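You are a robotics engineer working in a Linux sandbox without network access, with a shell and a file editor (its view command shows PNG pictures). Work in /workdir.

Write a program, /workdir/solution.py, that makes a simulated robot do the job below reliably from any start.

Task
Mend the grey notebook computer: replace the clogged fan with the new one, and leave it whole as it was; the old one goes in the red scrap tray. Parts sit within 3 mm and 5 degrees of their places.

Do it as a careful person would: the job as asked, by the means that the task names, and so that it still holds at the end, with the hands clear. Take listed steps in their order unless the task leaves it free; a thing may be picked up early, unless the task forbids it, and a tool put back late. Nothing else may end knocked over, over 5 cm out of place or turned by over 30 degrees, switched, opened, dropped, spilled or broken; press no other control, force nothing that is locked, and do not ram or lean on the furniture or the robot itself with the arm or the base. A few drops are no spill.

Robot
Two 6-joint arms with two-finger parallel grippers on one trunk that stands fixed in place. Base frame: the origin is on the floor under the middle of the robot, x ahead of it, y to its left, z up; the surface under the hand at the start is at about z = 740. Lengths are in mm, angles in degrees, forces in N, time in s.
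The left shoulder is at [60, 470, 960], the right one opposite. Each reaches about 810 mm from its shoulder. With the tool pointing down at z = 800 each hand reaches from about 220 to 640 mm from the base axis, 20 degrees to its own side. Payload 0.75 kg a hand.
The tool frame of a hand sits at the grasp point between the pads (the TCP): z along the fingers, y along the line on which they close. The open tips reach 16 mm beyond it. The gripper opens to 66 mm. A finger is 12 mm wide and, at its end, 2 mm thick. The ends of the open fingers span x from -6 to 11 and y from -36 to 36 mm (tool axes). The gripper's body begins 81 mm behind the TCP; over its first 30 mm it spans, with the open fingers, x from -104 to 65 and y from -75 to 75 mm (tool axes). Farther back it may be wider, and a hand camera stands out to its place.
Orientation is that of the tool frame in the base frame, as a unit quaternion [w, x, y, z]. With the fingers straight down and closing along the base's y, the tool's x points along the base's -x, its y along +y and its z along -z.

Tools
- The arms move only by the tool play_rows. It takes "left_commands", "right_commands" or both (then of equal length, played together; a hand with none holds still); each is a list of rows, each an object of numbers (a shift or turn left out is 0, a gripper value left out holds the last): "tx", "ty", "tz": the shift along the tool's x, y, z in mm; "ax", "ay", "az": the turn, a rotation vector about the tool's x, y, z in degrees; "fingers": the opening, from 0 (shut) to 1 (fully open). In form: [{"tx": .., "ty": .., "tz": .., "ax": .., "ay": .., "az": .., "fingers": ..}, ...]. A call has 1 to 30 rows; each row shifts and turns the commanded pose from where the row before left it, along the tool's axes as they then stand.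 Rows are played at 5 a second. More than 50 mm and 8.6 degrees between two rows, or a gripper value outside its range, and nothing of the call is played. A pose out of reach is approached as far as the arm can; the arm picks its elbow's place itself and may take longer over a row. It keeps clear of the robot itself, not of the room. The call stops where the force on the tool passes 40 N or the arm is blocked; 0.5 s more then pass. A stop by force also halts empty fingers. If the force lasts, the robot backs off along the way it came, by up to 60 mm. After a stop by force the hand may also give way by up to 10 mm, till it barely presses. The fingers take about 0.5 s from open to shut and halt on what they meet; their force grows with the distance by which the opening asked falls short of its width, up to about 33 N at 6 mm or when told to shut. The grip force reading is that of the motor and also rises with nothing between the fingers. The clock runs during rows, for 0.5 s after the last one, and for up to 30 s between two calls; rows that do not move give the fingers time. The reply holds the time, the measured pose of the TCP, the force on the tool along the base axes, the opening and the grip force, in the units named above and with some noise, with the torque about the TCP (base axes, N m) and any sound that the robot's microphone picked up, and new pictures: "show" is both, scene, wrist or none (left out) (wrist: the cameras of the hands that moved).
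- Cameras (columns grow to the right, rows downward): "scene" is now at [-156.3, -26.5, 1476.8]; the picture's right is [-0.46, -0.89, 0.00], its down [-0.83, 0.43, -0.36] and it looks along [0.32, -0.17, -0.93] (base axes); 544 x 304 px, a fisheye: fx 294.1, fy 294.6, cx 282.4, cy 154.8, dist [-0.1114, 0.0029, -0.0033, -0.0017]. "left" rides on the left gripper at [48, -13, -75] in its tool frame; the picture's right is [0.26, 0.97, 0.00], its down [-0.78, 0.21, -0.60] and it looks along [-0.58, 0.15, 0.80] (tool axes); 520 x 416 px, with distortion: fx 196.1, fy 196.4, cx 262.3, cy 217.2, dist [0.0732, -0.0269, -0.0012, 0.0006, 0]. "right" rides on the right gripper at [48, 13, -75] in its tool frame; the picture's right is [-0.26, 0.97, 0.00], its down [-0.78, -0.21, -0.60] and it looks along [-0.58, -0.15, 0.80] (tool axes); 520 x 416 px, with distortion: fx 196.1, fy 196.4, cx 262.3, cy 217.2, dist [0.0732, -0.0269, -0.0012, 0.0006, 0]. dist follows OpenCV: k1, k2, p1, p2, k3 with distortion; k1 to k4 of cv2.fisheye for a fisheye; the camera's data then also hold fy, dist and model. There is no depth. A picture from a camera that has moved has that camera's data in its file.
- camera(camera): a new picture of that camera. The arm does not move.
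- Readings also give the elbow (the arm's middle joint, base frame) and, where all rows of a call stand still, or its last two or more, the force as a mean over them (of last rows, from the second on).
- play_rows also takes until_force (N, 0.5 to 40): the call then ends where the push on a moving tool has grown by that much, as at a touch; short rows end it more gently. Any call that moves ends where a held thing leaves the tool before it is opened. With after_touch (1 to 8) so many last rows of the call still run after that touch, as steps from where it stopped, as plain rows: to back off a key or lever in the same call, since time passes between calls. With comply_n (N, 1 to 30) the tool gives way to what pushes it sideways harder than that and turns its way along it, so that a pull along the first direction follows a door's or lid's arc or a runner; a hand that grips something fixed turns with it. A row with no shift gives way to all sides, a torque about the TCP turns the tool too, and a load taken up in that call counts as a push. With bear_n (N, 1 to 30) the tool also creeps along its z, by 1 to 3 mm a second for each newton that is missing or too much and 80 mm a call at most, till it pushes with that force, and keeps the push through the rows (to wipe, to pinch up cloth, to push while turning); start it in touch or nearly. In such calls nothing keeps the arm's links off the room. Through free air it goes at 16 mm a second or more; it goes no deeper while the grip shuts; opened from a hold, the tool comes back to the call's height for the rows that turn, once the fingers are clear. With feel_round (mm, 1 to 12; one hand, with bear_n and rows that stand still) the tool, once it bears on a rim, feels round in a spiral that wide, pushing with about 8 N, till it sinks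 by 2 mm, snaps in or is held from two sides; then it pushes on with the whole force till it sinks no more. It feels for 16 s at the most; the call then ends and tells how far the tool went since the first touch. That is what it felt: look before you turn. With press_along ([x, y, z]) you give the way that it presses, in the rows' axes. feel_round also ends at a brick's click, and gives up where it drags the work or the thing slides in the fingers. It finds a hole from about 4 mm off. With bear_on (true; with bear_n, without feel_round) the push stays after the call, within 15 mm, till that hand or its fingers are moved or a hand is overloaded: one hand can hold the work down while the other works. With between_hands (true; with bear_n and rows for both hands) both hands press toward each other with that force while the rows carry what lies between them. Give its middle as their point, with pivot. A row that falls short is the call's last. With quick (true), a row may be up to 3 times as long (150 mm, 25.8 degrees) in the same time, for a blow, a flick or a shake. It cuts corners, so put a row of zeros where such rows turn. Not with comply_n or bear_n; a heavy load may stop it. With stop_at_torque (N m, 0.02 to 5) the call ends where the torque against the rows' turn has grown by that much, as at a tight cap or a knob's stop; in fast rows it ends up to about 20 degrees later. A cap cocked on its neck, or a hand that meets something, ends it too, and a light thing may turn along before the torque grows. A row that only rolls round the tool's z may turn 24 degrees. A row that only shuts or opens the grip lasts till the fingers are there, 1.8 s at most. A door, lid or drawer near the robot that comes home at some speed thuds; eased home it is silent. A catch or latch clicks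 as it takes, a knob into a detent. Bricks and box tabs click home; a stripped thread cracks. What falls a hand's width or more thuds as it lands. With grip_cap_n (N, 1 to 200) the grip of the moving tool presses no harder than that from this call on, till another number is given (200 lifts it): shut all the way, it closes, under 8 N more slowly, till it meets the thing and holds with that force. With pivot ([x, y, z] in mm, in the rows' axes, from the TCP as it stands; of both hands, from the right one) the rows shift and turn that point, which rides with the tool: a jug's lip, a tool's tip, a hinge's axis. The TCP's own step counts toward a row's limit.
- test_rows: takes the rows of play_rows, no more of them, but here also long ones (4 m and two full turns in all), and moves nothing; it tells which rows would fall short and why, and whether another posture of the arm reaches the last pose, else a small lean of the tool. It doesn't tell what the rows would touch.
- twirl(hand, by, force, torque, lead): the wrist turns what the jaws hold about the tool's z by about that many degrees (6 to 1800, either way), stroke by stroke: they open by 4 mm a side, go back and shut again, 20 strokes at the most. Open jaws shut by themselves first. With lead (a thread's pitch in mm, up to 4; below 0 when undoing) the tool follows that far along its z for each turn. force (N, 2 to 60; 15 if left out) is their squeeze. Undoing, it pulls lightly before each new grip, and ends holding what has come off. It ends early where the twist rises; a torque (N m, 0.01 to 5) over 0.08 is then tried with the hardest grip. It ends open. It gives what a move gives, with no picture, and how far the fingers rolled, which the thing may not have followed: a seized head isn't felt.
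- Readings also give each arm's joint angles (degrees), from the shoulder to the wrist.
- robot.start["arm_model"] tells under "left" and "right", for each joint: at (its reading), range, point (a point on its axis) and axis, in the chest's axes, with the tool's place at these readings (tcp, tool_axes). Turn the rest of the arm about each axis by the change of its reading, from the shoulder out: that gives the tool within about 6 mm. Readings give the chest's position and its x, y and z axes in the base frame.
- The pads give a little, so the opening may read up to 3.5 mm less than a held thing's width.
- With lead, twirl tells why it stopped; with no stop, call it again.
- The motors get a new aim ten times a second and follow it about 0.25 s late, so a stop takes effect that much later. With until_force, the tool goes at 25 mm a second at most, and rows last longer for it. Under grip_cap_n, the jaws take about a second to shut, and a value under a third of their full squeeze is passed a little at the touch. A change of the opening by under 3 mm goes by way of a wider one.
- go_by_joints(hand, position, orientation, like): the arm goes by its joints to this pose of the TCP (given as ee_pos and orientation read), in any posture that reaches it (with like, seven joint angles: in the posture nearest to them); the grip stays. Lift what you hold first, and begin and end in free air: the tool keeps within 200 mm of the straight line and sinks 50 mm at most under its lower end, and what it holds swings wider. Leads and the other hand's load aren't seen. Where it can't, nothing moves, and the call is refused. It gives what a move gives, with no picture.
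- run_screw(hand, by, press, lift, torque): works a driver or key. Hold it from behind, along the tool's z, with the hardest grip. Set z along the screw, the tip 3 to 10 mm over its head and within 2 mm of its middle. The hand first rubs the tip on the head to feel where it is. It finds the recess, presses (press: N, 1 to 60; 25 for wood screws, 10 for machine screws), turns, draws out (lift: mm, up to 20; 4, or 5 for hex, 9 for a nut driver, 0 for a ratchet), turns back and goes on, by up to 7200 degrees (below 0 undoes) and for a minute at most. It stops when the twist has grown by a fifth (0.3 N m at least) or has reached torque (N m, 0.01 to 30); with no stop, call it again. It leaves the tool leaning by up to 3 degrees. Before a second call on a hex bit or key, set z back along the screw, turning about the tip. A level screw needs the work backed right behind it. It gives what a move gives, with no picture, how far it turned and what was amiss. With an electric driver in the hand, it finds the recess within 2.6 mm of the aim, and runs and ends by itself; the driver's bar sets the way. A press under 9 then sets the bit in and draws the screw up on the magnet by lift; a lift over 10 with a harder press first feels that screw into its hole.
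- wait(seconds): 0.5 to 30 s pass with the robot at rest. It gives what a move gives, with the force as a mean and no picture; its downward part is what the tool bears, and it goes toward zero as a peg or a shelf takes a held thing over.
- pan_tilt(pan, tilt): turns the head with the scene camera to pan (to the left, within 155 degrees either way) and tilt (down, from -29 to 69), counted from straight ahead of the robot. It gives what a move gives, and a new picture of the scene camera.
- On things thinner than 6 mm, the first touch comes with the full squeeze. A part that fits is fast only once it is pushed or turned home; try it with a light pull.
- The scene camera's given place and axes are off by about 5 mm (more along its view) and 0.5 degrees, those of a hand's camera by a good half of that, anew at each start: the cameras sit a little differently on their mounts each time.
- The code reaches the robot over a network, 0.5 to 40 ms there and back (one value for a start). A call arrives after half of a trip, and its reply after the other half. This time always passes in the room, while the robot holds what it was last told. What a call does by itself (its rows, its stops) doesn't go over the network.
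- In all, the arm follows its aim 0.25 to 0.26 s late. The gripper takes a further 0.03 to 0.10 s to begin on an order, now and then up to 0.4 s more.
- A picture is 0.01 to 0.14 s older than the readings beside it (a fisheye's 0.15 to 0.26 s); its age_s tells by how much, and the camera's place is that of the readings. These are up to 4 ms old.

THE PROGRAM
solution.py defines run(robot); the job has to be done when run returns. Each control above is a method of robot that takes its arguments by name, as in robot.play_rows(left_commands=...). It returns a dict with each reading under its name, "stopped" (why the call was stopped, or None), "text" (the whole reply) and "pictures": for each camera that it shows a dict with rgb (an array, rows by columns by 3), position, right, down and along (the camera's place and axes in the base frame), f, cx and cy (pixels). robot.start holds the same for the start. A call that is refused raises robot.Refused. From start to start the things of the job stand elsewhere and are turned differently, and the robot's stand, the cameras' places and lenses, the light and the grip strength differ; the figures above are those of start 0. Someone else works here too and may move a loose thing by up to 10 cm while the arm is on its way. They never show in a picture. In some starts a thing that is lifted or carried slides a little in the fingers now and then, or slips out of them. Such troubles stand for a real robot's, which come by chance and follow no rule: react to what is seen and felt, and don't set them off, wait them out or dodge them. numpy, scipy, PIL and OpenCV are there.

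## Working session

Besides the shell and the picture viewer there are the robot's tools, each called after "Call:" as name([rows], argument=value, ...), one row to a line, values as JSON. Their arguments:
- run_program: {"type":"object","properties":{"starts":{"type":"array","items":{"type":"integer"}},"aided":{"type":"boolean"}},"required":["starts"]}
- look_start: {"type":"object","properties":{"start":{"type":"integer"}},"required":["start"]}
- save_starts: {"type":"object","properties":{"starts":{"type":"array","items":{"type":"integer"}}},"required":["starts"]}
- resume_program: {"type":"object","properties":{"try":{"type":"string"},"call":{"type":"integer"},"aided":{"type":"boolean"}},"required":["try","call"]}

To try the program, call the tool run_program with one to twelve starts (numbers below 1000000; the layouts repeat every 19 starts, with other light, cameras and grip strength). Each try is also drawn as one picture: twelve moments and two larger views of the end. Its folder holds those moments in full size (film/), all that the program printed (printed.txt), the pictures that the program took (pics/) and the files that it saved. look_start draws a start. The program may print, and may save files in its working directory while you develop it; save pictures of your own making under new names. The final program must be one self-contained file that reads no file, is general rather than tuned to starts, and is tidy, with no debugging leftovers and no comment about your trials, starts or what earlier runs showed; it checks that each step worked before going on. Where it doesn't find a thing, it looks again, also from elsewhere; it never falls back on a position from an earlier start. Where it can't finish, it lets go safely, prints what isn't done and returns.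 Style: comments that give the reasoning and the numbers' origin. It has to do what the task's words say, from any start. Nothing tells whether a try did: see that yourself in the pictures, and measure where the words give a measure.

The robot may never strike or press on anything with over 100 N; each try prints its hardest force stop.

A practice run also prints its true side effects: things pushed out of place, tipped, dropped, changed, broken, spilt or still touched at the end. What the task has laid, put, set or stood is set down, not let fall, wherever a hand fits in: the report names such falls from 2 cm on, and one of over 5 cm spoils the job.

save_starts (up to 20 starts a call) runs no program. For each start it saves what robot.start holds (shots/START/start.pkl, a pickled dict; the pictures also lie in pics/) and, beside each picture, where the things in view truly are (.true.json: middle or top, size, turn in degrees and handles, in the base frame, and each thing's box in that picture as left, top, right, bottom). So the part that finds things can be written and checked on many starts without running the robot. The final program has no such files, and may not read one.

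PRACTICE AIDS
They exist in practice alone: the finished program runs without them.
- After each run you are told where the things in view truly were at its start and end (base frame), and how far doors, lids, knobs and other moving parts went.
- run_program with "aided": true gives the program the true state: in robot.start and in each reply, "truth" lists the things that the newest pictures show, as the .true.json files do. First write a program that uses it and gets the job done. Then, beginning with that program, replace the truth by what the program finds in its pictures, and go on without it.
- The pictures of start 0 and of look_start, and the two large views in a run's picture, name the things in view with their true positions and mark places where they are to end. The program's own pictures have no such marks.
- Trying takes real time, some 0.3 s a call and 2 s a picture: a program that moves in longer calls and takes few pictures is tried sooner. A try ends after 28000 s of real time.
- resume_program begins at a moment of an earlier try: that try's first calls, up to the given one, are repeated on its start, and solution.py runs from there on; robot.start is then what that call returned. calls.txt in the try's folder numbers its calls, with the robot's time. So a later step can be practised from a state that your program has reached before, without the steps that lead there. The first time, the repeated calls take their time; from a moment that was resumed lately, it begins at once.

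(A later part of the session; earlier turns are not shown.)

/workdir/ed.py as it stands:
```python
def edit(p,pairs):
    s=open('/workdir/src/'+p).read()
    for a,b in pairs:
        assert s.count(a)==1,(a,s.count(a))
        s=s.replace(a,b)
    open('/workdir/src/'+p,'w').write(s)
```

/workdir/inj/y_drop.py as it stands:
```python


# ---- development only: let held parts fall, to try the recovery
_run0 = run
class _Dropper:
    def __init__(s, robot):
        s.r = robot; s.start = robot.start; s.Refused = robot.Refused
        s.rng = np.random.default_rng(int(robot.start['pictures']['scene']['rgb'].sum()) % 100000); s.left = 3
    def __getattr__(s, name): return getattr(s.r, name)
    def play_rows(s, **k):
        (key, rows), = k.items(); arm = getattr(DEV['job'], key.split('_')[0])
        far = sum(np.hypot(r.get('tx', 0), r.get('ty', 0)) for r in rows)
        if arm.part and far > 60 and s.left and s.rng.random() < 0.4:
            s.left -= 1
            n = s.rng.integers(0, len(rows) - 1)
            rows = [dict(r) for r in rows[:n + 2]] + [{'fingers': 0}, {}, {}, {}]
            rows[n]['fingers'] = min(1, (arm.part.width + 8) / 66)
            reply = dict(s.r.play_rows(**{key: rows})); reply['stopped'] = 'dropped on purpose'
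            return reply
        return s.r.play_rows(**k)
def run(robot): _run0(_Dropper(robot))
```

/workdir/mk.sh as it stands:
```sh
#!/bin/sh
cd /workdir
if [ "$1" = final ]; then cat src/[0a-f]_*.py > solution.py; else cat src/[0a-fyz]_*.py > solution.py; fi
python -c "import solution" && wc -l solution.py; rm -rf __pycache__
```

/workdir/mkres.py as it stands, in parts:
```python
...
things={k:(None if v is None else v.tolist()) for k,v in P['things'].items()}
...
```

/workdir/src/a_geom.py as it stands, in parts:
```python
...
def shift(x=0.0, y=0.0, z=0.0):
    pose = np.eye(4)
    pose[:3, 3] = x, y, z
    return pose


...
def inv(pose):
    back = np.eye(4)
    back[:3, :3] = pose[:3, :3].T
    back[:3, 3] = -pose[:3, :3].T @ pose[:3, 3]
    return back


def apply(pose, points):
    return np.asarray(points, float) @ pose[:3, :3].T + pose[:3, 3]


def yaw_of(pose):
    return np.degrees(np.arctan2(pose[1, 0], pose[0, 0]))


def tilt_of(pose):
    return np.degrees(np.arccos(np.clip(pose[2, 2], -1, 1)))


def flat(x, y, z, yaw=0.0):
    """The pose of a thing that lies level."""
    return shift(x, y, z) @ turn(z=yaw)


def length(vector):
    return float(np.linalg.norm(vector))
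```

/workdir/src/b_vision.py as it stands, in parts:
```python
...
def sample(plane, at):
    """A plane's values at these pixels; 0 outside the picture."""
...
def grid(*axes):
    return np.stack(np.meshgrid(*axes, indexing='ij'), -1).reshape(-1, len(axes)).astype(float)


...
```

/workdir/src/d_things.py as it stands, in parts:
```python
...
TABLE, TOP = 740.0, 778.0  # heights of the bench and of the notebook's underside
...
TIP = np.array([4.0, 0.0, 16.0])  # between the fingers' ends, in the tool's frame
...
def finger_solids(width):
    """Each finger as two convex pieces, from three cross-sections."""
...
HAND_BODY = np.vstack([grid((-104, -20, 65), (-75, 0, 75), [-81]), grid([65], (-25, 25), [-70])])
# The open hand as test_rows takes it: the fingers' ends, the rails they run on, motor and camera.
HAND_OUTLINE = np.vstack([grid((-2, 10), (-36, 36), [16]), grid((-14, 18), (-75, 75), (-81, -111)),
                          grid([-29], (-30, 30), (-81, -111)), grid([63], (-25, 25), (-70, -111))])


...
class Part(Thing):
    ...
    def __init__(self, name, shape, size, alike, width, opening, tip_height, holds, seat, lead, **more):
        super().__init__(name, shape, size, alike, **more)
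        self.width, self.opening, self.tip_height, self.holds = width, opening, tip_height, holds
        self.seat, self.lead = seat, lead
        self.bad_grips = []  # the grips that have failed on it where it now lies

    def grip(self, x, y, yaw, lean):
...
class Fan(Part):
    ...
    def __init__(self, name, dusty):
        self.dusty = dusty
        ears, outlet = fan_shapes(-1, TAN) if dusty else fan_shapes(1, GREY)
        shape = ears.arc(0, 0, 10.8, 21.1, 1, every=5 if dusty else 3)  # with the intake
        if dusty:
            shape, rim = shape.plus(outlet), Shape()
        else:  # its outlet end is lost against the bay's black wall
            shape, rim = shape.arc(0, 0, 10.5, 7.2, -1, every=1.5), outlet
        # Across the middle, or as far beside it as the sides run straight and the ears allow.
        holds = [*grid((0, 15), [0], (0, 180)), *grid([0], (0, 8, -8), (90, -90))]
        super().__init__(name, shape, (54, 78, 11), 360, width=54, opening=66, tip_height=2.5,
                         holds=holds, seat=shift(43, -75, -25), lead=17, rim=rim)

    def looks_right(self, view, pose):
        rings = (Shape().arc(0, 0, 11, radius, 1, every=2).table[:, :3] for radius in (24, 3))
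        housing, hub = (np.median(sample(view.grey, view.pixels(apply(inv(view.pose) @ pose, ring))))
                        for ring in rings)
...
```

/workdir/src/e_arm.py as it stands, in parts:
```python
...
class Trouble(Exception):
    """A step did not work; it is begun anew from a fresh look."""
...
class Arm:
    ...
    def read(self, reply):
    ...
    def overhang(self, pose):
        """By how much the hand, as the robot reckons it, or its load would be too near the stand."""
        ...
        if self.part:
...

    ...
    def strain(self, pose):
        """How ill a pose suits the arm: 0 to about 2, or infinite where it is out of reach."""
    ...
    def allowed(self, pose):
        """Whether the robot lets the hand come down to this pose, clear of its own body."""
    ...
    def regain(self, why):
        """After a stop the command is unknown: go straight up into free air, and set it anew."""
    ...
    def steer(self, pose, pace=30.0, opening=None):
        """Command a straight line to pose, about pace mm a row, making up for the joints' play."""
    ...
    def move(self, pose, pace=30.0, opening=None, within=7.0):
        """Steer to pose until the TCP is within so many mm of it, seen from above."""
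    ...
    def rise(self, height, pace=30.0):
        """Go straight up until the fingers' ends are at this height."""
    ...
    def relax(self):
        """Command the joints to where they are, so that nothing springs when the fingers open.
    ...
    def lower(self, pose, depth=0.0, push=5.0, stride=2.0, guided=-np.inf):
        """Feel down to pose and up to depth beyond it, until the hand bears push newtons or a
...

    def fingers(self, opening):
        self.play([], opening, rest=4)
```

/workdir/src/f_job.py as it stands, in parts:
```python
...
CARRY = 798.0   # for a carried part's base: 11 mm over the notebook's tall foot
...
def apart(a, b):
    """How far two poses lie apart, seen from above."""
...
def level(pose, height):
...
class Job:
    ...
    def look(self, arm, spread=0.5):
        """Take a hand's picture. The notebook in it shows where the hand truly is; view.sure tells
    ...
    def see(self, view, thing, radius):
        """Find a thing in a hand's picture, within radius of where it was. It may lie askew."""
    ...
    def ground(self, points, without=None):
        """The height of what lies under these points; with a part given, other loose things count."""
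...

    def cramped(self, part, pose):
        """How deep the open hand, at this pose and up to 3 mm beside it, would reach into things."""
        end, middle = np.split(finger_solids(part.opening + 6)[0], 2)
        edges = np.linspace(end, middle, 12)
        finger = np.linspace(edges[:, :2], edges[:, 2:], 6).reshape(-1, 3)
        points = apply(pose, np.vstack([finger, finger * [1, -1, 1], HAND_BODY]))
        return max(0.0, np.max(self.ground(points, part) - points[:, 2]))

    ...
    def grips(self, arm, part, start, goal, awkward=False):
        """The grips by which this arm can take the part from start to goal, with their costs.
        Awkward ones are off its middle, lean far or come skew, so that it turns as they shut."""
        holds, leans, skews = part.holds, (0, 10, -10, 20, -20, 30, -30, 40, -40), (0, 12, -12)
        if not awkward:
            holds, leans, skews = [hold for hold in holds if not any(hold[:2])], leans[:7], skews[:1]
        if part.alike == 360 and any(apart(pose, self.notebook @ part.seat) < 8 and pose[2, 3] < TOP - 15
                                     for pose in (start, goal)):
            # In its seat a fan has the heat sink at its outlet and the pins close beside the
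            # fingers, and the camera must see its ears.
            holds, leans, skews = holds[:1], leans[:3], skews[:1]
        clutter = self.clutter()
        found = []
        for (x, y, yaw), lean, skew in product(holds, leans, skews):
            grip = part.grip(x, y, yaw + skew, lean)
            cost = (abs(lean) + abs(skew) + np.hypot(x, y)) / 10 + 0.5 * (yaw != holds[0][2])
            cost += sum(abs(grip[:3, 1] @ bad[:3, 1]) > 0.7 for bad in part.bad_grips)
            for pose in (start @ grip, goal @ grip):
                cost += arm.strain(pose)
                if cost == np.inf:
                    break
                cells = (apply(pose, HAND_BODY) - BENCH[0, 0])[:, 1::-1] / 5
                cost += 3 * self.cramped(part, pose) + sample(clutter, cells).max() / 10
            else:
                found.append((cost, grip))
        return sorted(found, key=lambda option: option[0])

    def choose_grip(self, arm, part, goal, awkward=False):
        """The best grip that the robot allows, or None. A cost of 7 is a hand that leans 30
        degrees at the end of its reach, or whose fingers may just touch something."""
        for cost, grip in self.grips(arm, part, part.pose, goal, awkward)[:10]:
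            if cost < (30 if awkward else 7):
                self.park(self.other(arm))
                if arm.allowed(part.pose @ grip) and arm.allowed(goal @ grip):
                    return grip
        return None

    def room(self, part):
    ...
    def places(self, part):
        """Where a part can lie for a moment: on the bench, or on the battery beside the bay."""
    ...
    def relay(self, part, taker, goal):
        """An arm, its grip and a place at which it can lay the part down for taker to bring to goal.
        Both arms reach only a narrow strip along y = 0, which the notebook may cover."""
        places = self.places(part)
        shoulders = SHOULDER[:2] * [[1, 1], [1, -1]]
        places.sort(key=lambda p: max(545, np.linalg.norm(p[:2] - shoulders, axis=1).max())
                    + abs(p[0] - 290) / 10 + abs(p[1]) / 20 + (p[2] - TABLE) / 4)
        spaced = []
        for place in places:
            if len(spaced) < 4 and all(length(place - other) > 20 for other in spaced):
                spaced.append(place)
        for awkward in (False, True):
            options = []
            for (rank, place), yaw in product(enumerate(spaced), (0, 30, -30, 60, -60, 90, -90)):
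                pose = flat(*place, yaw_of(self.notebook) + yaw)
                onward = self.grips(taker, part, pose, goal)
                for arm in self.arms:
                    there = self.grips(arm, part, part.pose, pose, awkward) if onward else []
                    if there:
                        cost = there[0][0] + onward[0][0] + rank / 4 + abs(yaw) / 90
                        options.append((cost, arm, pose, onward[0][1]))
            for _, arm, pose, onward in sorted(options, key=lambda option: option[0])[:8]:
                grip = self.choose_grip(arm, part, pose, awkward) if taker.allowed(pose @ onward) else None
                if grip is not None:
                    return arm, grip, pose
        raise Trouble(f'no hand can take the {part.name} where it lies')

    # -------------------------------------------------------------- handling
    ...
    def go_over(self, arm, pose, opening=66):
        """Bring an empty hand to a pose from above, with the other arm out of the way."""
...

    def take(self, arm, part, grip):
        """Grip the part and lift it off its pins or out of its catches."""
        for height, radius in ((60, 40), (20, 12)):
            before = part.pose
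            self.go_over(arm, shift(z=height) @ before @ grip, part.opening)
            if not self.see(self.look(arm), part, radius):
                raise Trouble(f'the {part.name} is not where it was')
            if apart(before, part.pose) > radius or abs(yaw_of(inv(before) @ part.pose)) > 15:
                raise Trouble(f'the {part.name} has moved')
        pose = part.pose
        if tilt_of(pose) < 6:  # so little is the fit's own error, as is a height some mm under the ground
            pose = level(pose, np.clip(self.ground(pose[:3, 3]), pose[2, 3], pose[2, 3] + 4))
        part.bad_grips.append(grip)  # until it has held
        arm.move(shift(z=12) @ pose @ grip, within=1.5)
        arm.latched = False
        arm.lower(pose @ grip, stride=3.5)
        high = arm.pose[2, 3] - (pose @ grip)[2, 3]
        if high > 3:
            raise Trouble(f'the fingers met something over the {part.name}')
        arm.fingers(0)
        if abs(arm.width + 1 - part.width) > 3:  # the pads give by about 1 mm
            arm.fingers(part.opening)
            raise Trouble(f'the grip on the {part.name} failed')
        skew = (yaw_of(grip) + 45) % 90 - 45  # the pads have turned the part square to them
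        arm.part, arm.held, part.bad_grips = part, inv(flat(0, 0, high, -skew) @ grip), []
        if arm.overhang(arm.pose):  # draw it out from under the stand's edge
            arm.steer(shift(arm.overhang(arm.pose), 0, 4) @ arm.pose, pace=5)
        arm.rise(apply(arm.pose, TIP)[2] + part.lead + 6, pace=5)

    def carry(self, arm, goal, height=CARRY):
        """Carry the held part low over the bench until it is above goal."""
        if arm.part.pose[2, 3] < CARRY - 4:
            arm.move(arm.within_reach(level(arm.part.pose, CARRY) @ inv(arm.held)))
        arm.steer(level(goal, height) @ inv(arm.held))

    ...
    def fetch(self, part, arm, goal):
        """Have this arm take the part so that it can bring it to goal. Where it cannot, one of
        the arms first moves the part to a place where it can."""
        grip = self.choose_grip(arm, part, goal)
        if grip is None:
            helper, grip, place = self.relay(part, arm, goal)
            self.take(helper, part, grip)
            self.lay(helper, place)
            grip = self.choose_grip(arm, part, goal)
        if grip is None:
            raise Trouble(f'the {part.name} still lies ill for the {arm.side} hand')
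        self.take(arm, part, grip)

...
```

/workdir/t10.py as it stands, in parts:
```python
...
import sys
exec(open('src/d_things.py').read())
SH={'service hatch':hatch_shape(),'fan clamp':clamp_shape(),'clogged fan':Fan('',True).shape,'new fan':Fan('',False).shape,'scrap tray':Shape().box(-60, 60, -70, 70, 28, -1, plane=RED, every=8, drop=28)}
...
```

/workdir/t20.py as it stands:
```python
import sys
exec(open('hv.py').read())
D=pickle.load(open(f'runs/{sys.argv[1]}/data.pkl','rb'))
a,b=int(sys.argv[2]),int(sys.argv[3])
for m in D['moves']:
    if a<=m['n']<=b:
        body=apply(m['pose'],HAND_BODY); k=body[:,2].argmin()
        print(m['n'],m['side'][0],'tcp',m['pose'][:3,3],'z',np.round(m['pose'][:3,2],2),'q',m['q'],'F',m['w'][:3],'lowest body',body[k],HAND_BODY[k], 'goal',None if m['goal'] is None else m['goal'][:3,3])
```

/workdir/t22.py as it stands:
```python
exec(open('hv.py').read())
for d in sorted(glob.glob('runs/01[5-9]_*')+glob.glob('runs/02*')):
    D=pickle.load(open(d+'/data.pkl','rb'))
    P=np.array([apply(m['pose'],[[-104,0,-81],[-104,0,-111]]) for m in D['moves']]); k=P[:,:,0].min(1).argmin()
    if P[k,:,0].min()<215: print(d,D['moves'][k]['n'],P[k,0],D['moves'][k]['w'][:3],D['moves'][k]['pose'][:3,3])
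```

```bash
cd /workdir; rm -f src/y_drop.py; python - <<'E'
from ed import edit
edit('d_things.py',[
('''# The open hand as test_rows takes it: the fingers' ends, the rails they run on, motor and camera.
HAND_OUTLINE = np.vstack([grid((-2, 10), (-36, 36), [16]), grid((-14, 18), (-75, 75), (-81, -111)),
                          grid([-29], (-30, 30), (-81, -111)), grid([63], (-25, 25), (-70, -111))])
''','''# The open hand's outermost points: the fingers' ends, the rails they run on, motor and camera.
HAND_OUTLINE = np.vstack([grid((-2, 10), (-36, 36), [16]), grid((-14, 18), (-75, 75), (-81, -111)),
                          grid([-104], (-20, 20), (-81, -111)), grid([63], (-25, 25), (-70, -111))])
''')])
edit('e_arm.py',[
('''    def fingers(self, opening):''','''    def wipe(self, way):
        """Bear down with 5 N while going this way. That leaves the command unknown."""
        axes = self.pose[:3, :3]
        row = dict(zip(('tx', 'ty', 'tz'), map(float, way @ axes / 25)))
        self.read(self.robot.play_rows(**{self.side + '_commands': [row] * 25}, bear_n=5,
                                       press_along=(-axes[2]).tolist()))

    def fingers(self, opening):''')])
edit('f_job.py',[
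('''    def cramped(self, part, pose):
        """How deep the open hand, at this pose and up to 3 mm beside it, would reach into things."""
        end, middle = np.split(finger_solids(part.opening + 6)[0], 2)
''','''    def cramped(self, part, pose, opening=None):
        """How deep the open hand, at this pose and up to 3 mm beside it, would reach into things."""
        end, middle = np.split(finger_solids((opening or part.opening) + 6)[0], 2)
'''),
('''                cost += 3 * self.cramped(part, pose) + sample(clutter, cells).max() / 10
''','''                cost += 3 * self.cramped(part, pose, opening) + sample(clutter, cells).max() / 10
'''),
('''            for pose in (start @ grip, goal @ grip):
''','''            for pose, opening in ((start @ grip, part.narrow if awkward else None), (goal @ grip, None)):
'''),
('''        Awkward ones are off its middle, lean far or come skew, so that it turns as they shut."""''',
'''        Awkward ones are off its middle, lean far, open narrowly, or come skew and turn it."""'''),
('''        arm.move(shift(z=12) @ pose @ grip, within=1.5)
''','''        opening = part.narrow if self.cramped(part, pose @ grip) > 1 else part.opening
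        arm.move(shift(z=12) @ pose @ grip, opening=opening, within=1.5)
'''),
('''            arm.fingers(part.opening)
            raise Trouble(f'the grip on''','''            arm.fingers(opening)
            raise Trouble(f'the grip on'''),
('''        raise Trouble(f'no hand can take the {part.name} where it lies')
''','''        return None
'''),
('''    def carry(self, arm, goal, height=CARRY):''','''    def drag(self, part):
        """Draw a part that no grip fits, as under the stand's edge, to the nearest open place.
        The shut fingers bear on its leading rim, so on a fan's housing and not on its blades."""
        start = level(part.pose, TABLE)
        way = min((place - start[:3, 3] for place in self.places(part) if place[2] == TABLE), key=length)
        if part.pose[2, 3] > TABLE + 8 or length(way) < 10:
            return
        x, y, _ = way @ start[:3, :3] * (part.width / 2 - 4) / length(way)
        options = []
        for arm, yaw, lean in product(self.arms, range(0, 360, 15), (0, 15, -15, 30, -30)):
            pose = shift(z=part.size[2] - part.tip_height) @ start @ part.grip(x, y, yaw, lean)
            cost = sum(arm.strain(end) + self.cramped(part, end, 1) for end in (pose, shift(*way) @ pose))
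            options.append((cost + abs(lean) / 10, arm, pose))
        for cost, arm, pose in sorted(options, key=lambda option: option[0])[:10]:
            if cost < 7 and arm.allowed(pose):
                self.go_over(arm, shift(z=30) @ pose, opening=0)
                arm.move(shift(z=8) @ pose, within=2)
                arm.latched = False
                arm.lower(pose, depth=4, push=3)
                arm.wipe(way)
                part.pose = shift(*way) @ start
                arm.regain(f'the {part.name} had to be drawn into the open')

    def carry(self, arm, goal, height=CARRY):'''),
('''            helper, grip, place = self.relay(part, arm, goal)
''','''            relay = self.relay(part, arm, goal)
            if relay is None:
                self.drag(part)
                raise Trouble(f'no hand can take the {part.name} where it lies')
            helper, grip, place = relay
'''),
])
edit('d_things.py',[
('''        self.seat, self.lead = seat, lead
''','''        self.seat, self.lead = seat, lead
        self.narrow = width + 8  # the least opening that the arm's errors allow
''')])
E
sed -i "s/D=pickle.load(open(d+'\/data.pkl','rb'))/if '017' in d: continue\n    D=pickle.load(open(d+'\/data.pkl','rb'))/" t22.py; python t22.py; python mkres.py 022_start6 197 4; ./mk.sh
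```

```text
runs/016_start25 121 [ 164.5 -249.6  926.3] [-0.3 -1.1 -4.6] [ 249.7 -189.3  845.8]
runs/018_start25 117 [ 165.6 -250.1  936.3] [-2.5 -3.5  1. ] [ 249.8 -189.3  855.1]
runs/018_start42 172 [ 204.1 -186.9  855.9] [1.4 1.  1.7] [ 296.3 -135.1  777.2]
runs/018_start43 153 [ 144.6 -183.2  900.1] [0.9 1.  3.8] [ 233.8 -130.1  818.9]
runs/019_start25 6 [ 157.9 -259.2  936.7] [ 0.5 -0.3 -4.7] [ 240.2 -203.3  850.2]
runs/020_start25 6 [ 157.9 -258.5  936.5] [-0.7 -1.2 -3.6] [ 240.5 -203.2  849.9]
runs/021_start25 63 [ 126.8 -271.1  852. ] [-2.9 -3.7  2.8] [ 226.3 -242.1  770.7]
runs/022_start10 124 [112.7 -12.4 860. ] [0.  2.3 2.3] [216.8 -24.6 780. ]
runs/022_start2 299 [179.7 -63.  817.8] [ 3.7 -8.1 -2.9] [282.   -3.6 759.4]
runs/022_start6 191 [ 164.5 -251.2  928.8] [-0.8 -1.  -4.7] [ 249.5 -192.   847.2]
1467 solution.py
```

Call:
resume_program(try="022_start6", call=197, aided=true)

```text
start 6: the program ran to its end; ended at 876 s after 187 calls; force stops 0; side effects: none; picture: runs/023_start6/film.png
truly, at the start (base frame, mm): new fan middle [257.0, -189.0, 745.0], turned 36.0 degrees; service hatch middle [375.0, 0.0, 782.0], turned -90.0 degrees; red scrap tray top [410.0, -350.0, 744.0], turned -90.0 degrees; grey notebook computer middle [340.0, 75.0, 764.0], turned -90.0 degrees; leaflet middle [613.0, 46.0, 873.0], turned -80.0 degrees; red scrap tray middle [410.0, -350.0, 754.0], turned -90.0 degrees
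truly, at the end (base frame, mm): new fan middle [193.0, -187.0, 745.0], turned 38.0 degrees; fan clamp middle [352.0, 323.0, 745.0], turned 1.0 degrees; service hatch middle [350.0, 419.0, 746.0], turned -89.0 degrees; clogged fan middle [411.0, -350.0, 749.0], turned -90.0 degrees; red scrap tray top [410.0, -350.0, 744.0], turned -90.0 degrees; red scrap tray middle [410.0, -350.0, 754.0], turned -90.0 degrees; blue test mainboard middle [430.0, -830.0, 765.0], turned -90.0 degrees; grey notebook computer middle [340.0, 75.0, 764.0], turned -90.0 degrees
425s Again: the new fan had to be drawn into the open | 490s Again: the new fan had to be drawn into the open | 553s Again: the new fan had to be drawn into the open | 616s Again: the new fan had to be drawn into the open | 681s Again: the new fan had to be drawn into the open | 746s Again: the new fan had to be drawn into the open | 811s Again: the new fan had to be drawn into the open | 871s Again: the new fan had to be drawn into the open | 876s Not done: fit the new fan; refit the fan clamp; refit the hatch
```

```bash
cd /workdir; cut -c1-250 runs/023_start6/log.txt | head -16; python t20.py 023_start6 12 30 | cut -c1-120; python - <<'E'
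from ed import edit
edit('d_things.py',[
('''# The open hand's outermost points: the fingers' ends''','''# The open hand as test_rows takes it: the fingers' ends'''),
('grid([-104], (-20, 20), (-81, -111))','grid([-29], (-30, 30), (-81, -111))')])
E
```

```text
   4   373s survey [338.   76.7 778.    0.    0.   -0.4] [ 1.3  0.4 -0.2 -4.5  0.8 -0.6] [ 0.  -0.3 -0.2  0.3  1.6 -2.7] [ 2.1  2.6  6.4 -0.5  0.3 -0.1]
  14   414s   lower right None end [-0.1  0.2  1.1] rot [-0.1  0.2 -0.1] | (-0.4 0.2 7.4 2) (-1.1 -0.6 5.5 2) (-1.5 -1.4 3.1 2) (-0.4 -0.1 1.3 5) (-0.1 0.2 1.1 8)
Again: the new fan had to be drawn into the open
  24   430s  look#0 right [ 265.1 -184.1  832.8] share 0.89 n 35 UNSURE [ 0.02 -0.29 -0.25  0.32  1.61 -2.74]
  24   430s   see new fan False share 0.00 n 0 [est-true [77.9 -0.2  0.5] yaw 0.3 tilt 0.0/0 true(nb) [-149. -262.  -33.]]
  26   433s  look#1 right [ 263.4 -186.2  905.4] share 0.98 n 92 sure [ 0.07 -0.33 -0.24  0.26  1.58 -2.61]
  26   433s   see new fan True share 0.92 n 107 [est-true [-0.4 -1.7  2.9] yaw 0.4 tilt 1.0/0 true(nb) [-149. -262.  -33.]]
  38   479s   lower right None end [0.  0.7 1.2] rot [ 0.  -0.2 -0. ] | (0.0 -0.4 7.7 3) (-0.5 -1.0 4.5 3) (0.1 0.1 3.8 3) (0.1 0.8 1.9 3) (0.1 0.8 1.5 5) (0.0 0.7 1.2 10)
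Again: the new fan had to be drawn into the open
  49   496s  look#2 right [ 265.  -184.7  833.3] share 0.91 n 34 UNSURE [ 0.07 -0.33 -0.24  0.26  1.58 -2.61]
  49   496s   see new fan False share 0.00 n 0 [est-true [76.9 -0.2  0.5] yaw 0.4 tilt 0.0/0 true(nb) [-148. -262.  -33.]]
  51   499s  look#3 right [ 263.4 -186.8  904.9] share 0.98 n 92 sure [ 0.16 -0.31 -0.21  0.23  1.55 -2.49]
  51   499s   see new fan True share 0.92 n 107 [est-true [-0.4 -1.4  2.2] yaw 0.3 tilt 0.8/0 true(nb) [-148. -262.  -33.]]
  62   542s   lower right None end [0.  1.3 1. ] rot [0.4 0.1 0.1] | (-0.5 0.2 7.5 2) (-0.4 -2.3 4.7 2) (-0.1 -0.2 2.6 2) (-0.1 1.3 1.2 5) (0.0 1.3 1.0 10)
Again: the new fan had to be drawn into the open
  72   558s  look#4 right [ 264.8 -185.4  832.2] share 0.90 n 30 UNSURE [ 0.16 -0.31 -0.21  0.23  1.55 -2.49]
12 r tcp [ 217.  -180.1  768.9] z [-0.4 -0.3 -0.9] q [ 56.1  36.6 102.5   9.2  69.3  15.3] F [-3.7 -4.4  2.5] lowest bod
13 r tcp [ 218.1 -178.8  767.1] z [-0.4 -0.3 -0.9] q [ 56.   36.9 102.3   9.3  69.   15.2] F [-4.5 -5.2  4.8] lowest bod
14 r tcp [ 218.4 -178.5  766.9] z [-0.4 -0.3 -0.9] q [ 56.   37.  102.2   9.3  68.9  15.4] F [-4.2 -4.9  8.1] lowest bod
21 r tcp [ 291.4 -184.7  842.7] z [-0.4 -0.3 -0.8] q [48.1 34.8 88.3  5.  87.8 11.2] F [-0.2  0.5 -4.6] lowest body [348
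22 r tcp [ 266.1 -183.5  853.8] z [-0.  0. -1.] q [ 54.2  11.9 117.6  -0.2  49.4  56.9] F [ 4.   5.  -1.2] lowest body [
23 r tcp [ 265.1 -184.1  832.8] z [ 0.  0. -1.] q [ 54.3  14.  119.5  -0.3  44.5  57. ] F [1.3 1.9 2.2] lowest body [ 19
25 r tcp [ 263.4 -186.4  905.2] z [-0. -0. -1.] q [ 54.5   6.4 113.4  -0.6  60.3  57.3] F [-0.5  0.6 -5.4] lowest body [
27 r tcp [ 358.8 -469.6  964.3] z [ 0.  0. -1.] q [ -0.1  -8.5 118.9  -0.   67.7   2.5] F [-5.6  0.5 -1.7] lowest body [
```

```bash
cd /workdir; sed -i 's|(part.width / 2 - 4) / length(way)|8 / length(way)|' src/f_job.py; echo "TRIES = 2" > /tmp/x.py; python mkres.py 022_start6 197 4 /tmp/x.py; ./mk.sh
```

```text
1468 solution.py
```

Call:
resume_program(try="022_start6", call=197, aided=true)

```text
start 6: the program ran to its end; ended at 522 s after 53 calls; force stops 0; side effects: none; picture: runs/024_start6/film.png
truly, at the start (base frame, mm): new fan middle [257.0, -189.0, 745.0], turned 36.0 degrees; service hatch middle [375.0, 0.0, 782.0], turned -90.0 degrees; red scrap tray top [410.0, -350.0, 744.0], turned -90.0 degrees; grey notebook computer middle [340.0, 75.0, 764.0], turned -90.0 degrees; leaflet middle [613.0, 46.0, 873.0], turned -80.0 degrees; red scrap tray middle [410.0, -350.0, 754.0], turned -90.0 degrees
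truly, at the end (base frame, mm): fan clamp middle [352.0, 323.0, 745.0], turned 1.0 degrees; service hatch middle [350.0, 419.0, 746.0], turned -89.0 degrees; clogged fan middle [411.0, -350.0, 749.0], turned -90.0 degrees; red scrap tray top [410.0, -350.0, 744.0], turned -90.0 degrees; red scrap tray middle [410.0, -350.0, 754.0], turned -90.0 degrees; blue test mainboard middle [430.0, -830.0, 765.0], turned -90.0 degrees; grey notebook computer middle [340.0, 75.0, 764.0], turned -90.0 degrees
431s Again: the new fan had to be drawn into the open | 510s Again: the new fan had to be drawn into the open | 522s Not done: fit the new fan; refit the fan clamp; refit the hatch
```

```bash
cd /workdir; cut -c1-250 runs/024_start6/log.txt | head -16; python t10.py 1 0 024_start6 0 1
```

```text
   4   373s survey [338.   76.7 778.    0.    0.   -0.4] [ 1.3  0.4 -0.2 -4.5  0.8 -0.6] [ 0.  -0.3 -0.2  0.3  1.6 -2.7] [ 2.1  2.6  6.4 -0.5  0.3 -0.1]
   test: right hand would fall short: row 6 (row 6: the arm would meet the robot's body; short by 10.0 mm and 0.0 degre
  16   420s   lower right None end [ 0.1 -1.4  0.5] rot [-0.2  0.2 -0.1] | (-0.1 0.1 8.4 2) (-0.1 -0.0 6.3 3) (-0.3 0.2 4.2 3) (0.4 -1.3 1.3 3) (0.1 -1.4 0.5 7)
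Again: the new fan had to be drawn into the open
  28   445s  look#0 right [ 265.5 -184.6  833.1] share 0.94 n 33 UNSURE [ 0.02 -0.29 -0.25  0.32  1.61 -2.74]
  28   445s   see new fan False share 0.00 n 0 [est-true [74.9 -0.2  0.5] yaw 0.3 tilt 0.0/0 true(nb) [-146. -262.  -33.]]
  30   447s  look#1 right [ 262.9 -187.3  905.4] share 0.98 n 94 sure [ 0.05 -0.33 -0.23  0.24  1.61 -2.62]
  30   447s   see new fan True share 0.95 n 112 [est-true [-0.1 -1.3  2.8] yaw -0.4 tilt 0.8/0 true(nb) [-146. -262.  -33.]]
   test: right hand would fall short: row 6 (row 6: the arm would meet the robot's body; short by 6.0 mm and 0.0 degree
  43   500s   lower right None end [0.3 0.6 0.8] rot [-0.  -0.2  0.2] | (-0.5 -0.2 7.2 2) (-0.7 -0.6 3.9 2) (0.5 0.4 2.9 3) (0.2 0.5 1.2 2) (0.3 0.6 0.8 8)
Again: the new fan had to be drawn into the open
Not done: fit the new fan; refit the fan clamp; refit the hatch
```

View /workdir/pics/v.png

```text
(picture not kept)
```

```bash
cd /workdir; python - <<'E'
from ed import edit
import re
s=open('src/f_job.py').read()
a=s.index('    def take(self, arm, part, grip):'); b=s.index('    def carry(self, arm, goal')
new='''    def pinch(self, arm, part, grip, width, opening, depth=0.0):
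        """Come down on the part, looking twice on the way, and shut the fingers on it where it is
        this wide. Returns how much higher than planned they are."""
        for height, radius in ((60, 40), (20, 12)):
            before = part.pose
            self.go_over(arm, shift(z=height) @ before @ grip, max(opening, 32))  # 32 mm to see between
            if not self.see(self.look(arm), part, radius):
                raise Trouble(f'the {part.name} is not where it was')
            if apart(before, part.pose) > radius or abs(yaw_of(inv(before) @ part.pose)) > 15:
                raise Trouble(f'the {part.name} has moved')
        pose = part.pose
        if tilt_of(pose) < 6:  # so little is the fit's own error, as is a height some mm under the ground
            pose = level(pose, np.clip(self.ground(pose[:3, 3]), pose[2, 3], pose[2, 3] + 4))
        part.bad_grips.append(grip)  # until it has held
        arm.move(shift(z=12) @ pose @ grip, opening=opening, within=1.5)
        arm.latched = False
        arm.lower(pose @ grip, depth, stride=3.5)
        high = arm.pose[2, 3] - (pose @ grip)[2, 3]
        if high > 3:
            raise Trouble(f'the fingers met something over the {part.name}')
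        arm.fingers(0)
        if abs(arm.width + 1 - width) > 3:  # the pads give by about 1 mm
            arm.fingers(opening)
            raise Trouble(f'the grip on the {part.name} failed')
        part.bad_grips = []
        return high

    def take(self, arm, part, grip):
        """Grip the part and lift it off its pins or out of its catches."""
        opening = part.narrow if self.cramped(part, part.pose @ grip) > 3 else part.opening
        high = self.pinch(arm, part, grip, part.width, opening)
        skew = (yaw_of(grip) + 45) % 90 - 45  # the pads have turned the part square to them
        arm.part, arm.held = part, inv(flat(0, 0, high, -skew) @ grip)
        if arm.overhang(arm.pose):  # draw it out from under the stand's edge
            arm.steer(shift(arm.overhang(arm.pose), 0, 4) @ arm.pose, pace=5)
        arm.rise(apply(arm.pose, TIP)[2] + part.lead + 6, pace=5)

    def tug(self, part):
        """Draw a fan that no grip fits, as under the stand's edge, along the bench into the open
        by one of its ears. They are 11 mm wide and so thin that the fingers must touch the bench."""
        start = level(part.pose, TABLE)
        way = min((place - start[:3, 3] for place in self.places(part) if place[2] == TABLE), key=length)
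        for arm, hold in product(self.arms, part.ears if part.pose[2, 3] < TABLE + 6 else ()):
            grip = part.grip(*hold, 0)
            if (all(arm.strain(pose) + self.cramped(part, pose, 24) < 2
                    for pose in (start @ grip, shift(*way) @ start @ grip)) and arm.allowed(start @ grip)):
                self.pinch(arm, part, shift(z=-part.tip_height) @ grip, 11, 24, depth=5)
                arm.relax()
                arm.steer(shift(*way + [0, 0, 3]) @ arm.pose, pace=6)
                arm.fingers(24)
                arm.rise(TABLE + 25, pace=8)
                part.pose = shift(*way) @ start
                raise Trouble(f'the {part.name} had to be drawn into the open')

'''
s=s[:a]+new+s[b:]
s=s.replace('self.drag(part)','self.tug(part)')
open('src/f_job.py','w').write(s)
s=open('src/e_arm.py').read()
a=s.index('    def wipe(self'); b=s.index('    def fingers(self')
open('src/e_arm.py','w').write(s[:a]+s[b:])
edit('d_things.py',[
('''        self.narrow = width + 8  # the least opening that the arm's errors allow
''','''        self.narrow = width + 8  # the least opening that the arm's errors allow
        self.ears = []       # holds that serve only to draw it along
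'''),
('''                         holds=holds, seat=shift(43, -75, -25), lead=17, rim=rim)
''','''                         holds=holds, seat=shift(43, -75, -25), lead=17, rim=rim)
        # 3 mm beyond an ear's middle the fingers clear the housing; they can turn toward its round end.
        self.ears = [(-16, 36 * side, yaw + skew * side)
                     for skew, side, yaw in product((10, 30, -10), (1, -1), (90, -90))]
''')])
E
python mkres.py 022_start6 197 4; ./mk.sh
```

```text
1465 solution.py
```

Call:
resume_program(try="022_start6", call=197, aided=true)

```text
start 6: the program ran to its end; ended at 646 s after 170 calls; force stops 0; side effects: none; picture: runs/025_start6/film.png
truly, at the start (base frame, mm): new fan middle [257.0, -189.0, 745.0], turned 36.0 degrees; service hatch middle [375.0, 0.0, 782.0], turned -90.0 degrees; red scrap tray top [410.0, -350.0, 744.0], turned -90.0 degrees; grey notebook computer middle [340.0, 75.0, 764.0], turned -90.0 degrees; leaflet middle [613.0, 46.0, 873.0], turned -80.0 degrees; red scrap tray middle [410.0, -350.0, 754.0], turned -90.0 degrees
truly, at the end (base frame, mm): service hatch middle [375.0, 0.0, 782.0], turned -90.0 degrees; clogged fan middle [411.0, -350.0, 749.0], turned -90.0 degrees; red scrap tray top [410.0, -350.0, 744.0], turned -90.0 degrees; red scrap tray middle [410.0, -350.0, 754.0], turned -90.0 degrees; blue test mainboard middle [430.0, -830.0, 765.0], turned -90.0 degrees; grey notebook computer middle [340.0, 75.0, 764.0], turned -90.0 degrees
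429s Again: the new fan had to be drawn into the open | 591s 134 snap | 632s 164 snap
```

```bash
cd /workdir && ls && ls src && wc -l src/* && cat mk.sh && cat mkres.py
```

```text
G_nb.pkl
L.sh
S.py
ba.py
base.py
dv.py
dv2.py
ed.py
fing.pkl
fing.py
hv.py
inj
mk.sh
mkres.py
mont.py
nb.py
obs_fan.pkl
old
pics
plot.py
runs
shots
shp.py
solution.py
src
start0
t1.py
t10.py
t11.py
t12.py
t13.py
t14.py
t15.py
t16.py
t17.py
t18.py
t19.py
t2.py
t20.py
t21.py
t22.py
t3.py
t4.py
t5.py
t6.py
t7.py
t8.py
t9.py
tabl.py
a_geom.py
b_vision.py
c_kin.py
d_things.py
e_arm.py
f_job.py
y_resume.py
z_dev.py
   63 src/a_geom.py
  281 src/b_vision.py
   33 src/c_kin.py
  158 src/d_things.py
  210 src/e_arm.py
  612 src/f_job.py
   21 src/y_resume.py
   87 src/z_dev.py
 1465 total
#!/bin/sh
cd /workdir
if [ "$1" = final ]; then cat src/[0a-f]_*.py > solution.py; else cat src/[0a-fyz]_*.py > solution.py; fi
python -c "import solution" && wc -l solution.py; rm -rf __pycache__
# python mkres.py RUN CALL SKIPSTEPS [extra.py] -> src/y_resume.py restores the Job's state at that call
import sys,pickle,re,numpy as np
run,call,skip=sys.argv[1],int(sys.argv[2]),int(sys.argv[3])
D=pickle.load(open(f'runs/{run}/data.pkl','rb'))
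Ps=[p for p in D['pics'] if p['n']<=call]; P=Ps[-1]
things={k:(None if v is None else v.tolist()) for k,v in P['things'].items()}
if 'seen' in P and P['seen'][2]: things[P['seen'][0]]=P['seen'][1].tolist()
arms={s:[p for p in Ps if p['side']==s][-1] for s in ('left','right')}
se=[float(x) for x in re.findall(r'survey .*\[([^\]]*)\]\s*$',open(f'runs/{run}/log.txt').read(),re.M)[0].split()]
open('src/y_resume.py','w').write(f'''

# ---- development only: resume
def _restore(j):
    j.notebook=np.array({P['nb'].tolist()}); j.scene_error=step({se})
    T={things}
    for t in j.things: t.pose=np.array(T[t.name])
    A={ {s:(a['off'].tolist(),a['mount'].tolist()) for s,a in arms.items()} }
    for arm in j.arms:
        arm.offsets,arm.mount=map(np.array,A[arm.side])
        arm.aim=arm.q-arm.sag
        try: arm.regain('')
        except Trouble: pass
    j.overview()
Job.survey=_restore
_attempt=Job.attempt; _count=[0]
def _att(j,action,*parts):
    _count[0]+=1
    if 1<_count[0]<={skip}: return True
    return _attempt(j,action,*parts)
Job.attempt=_att
'''+(open(sys.argv[4]).read() if len(sys.argv)>4 else ''))
```

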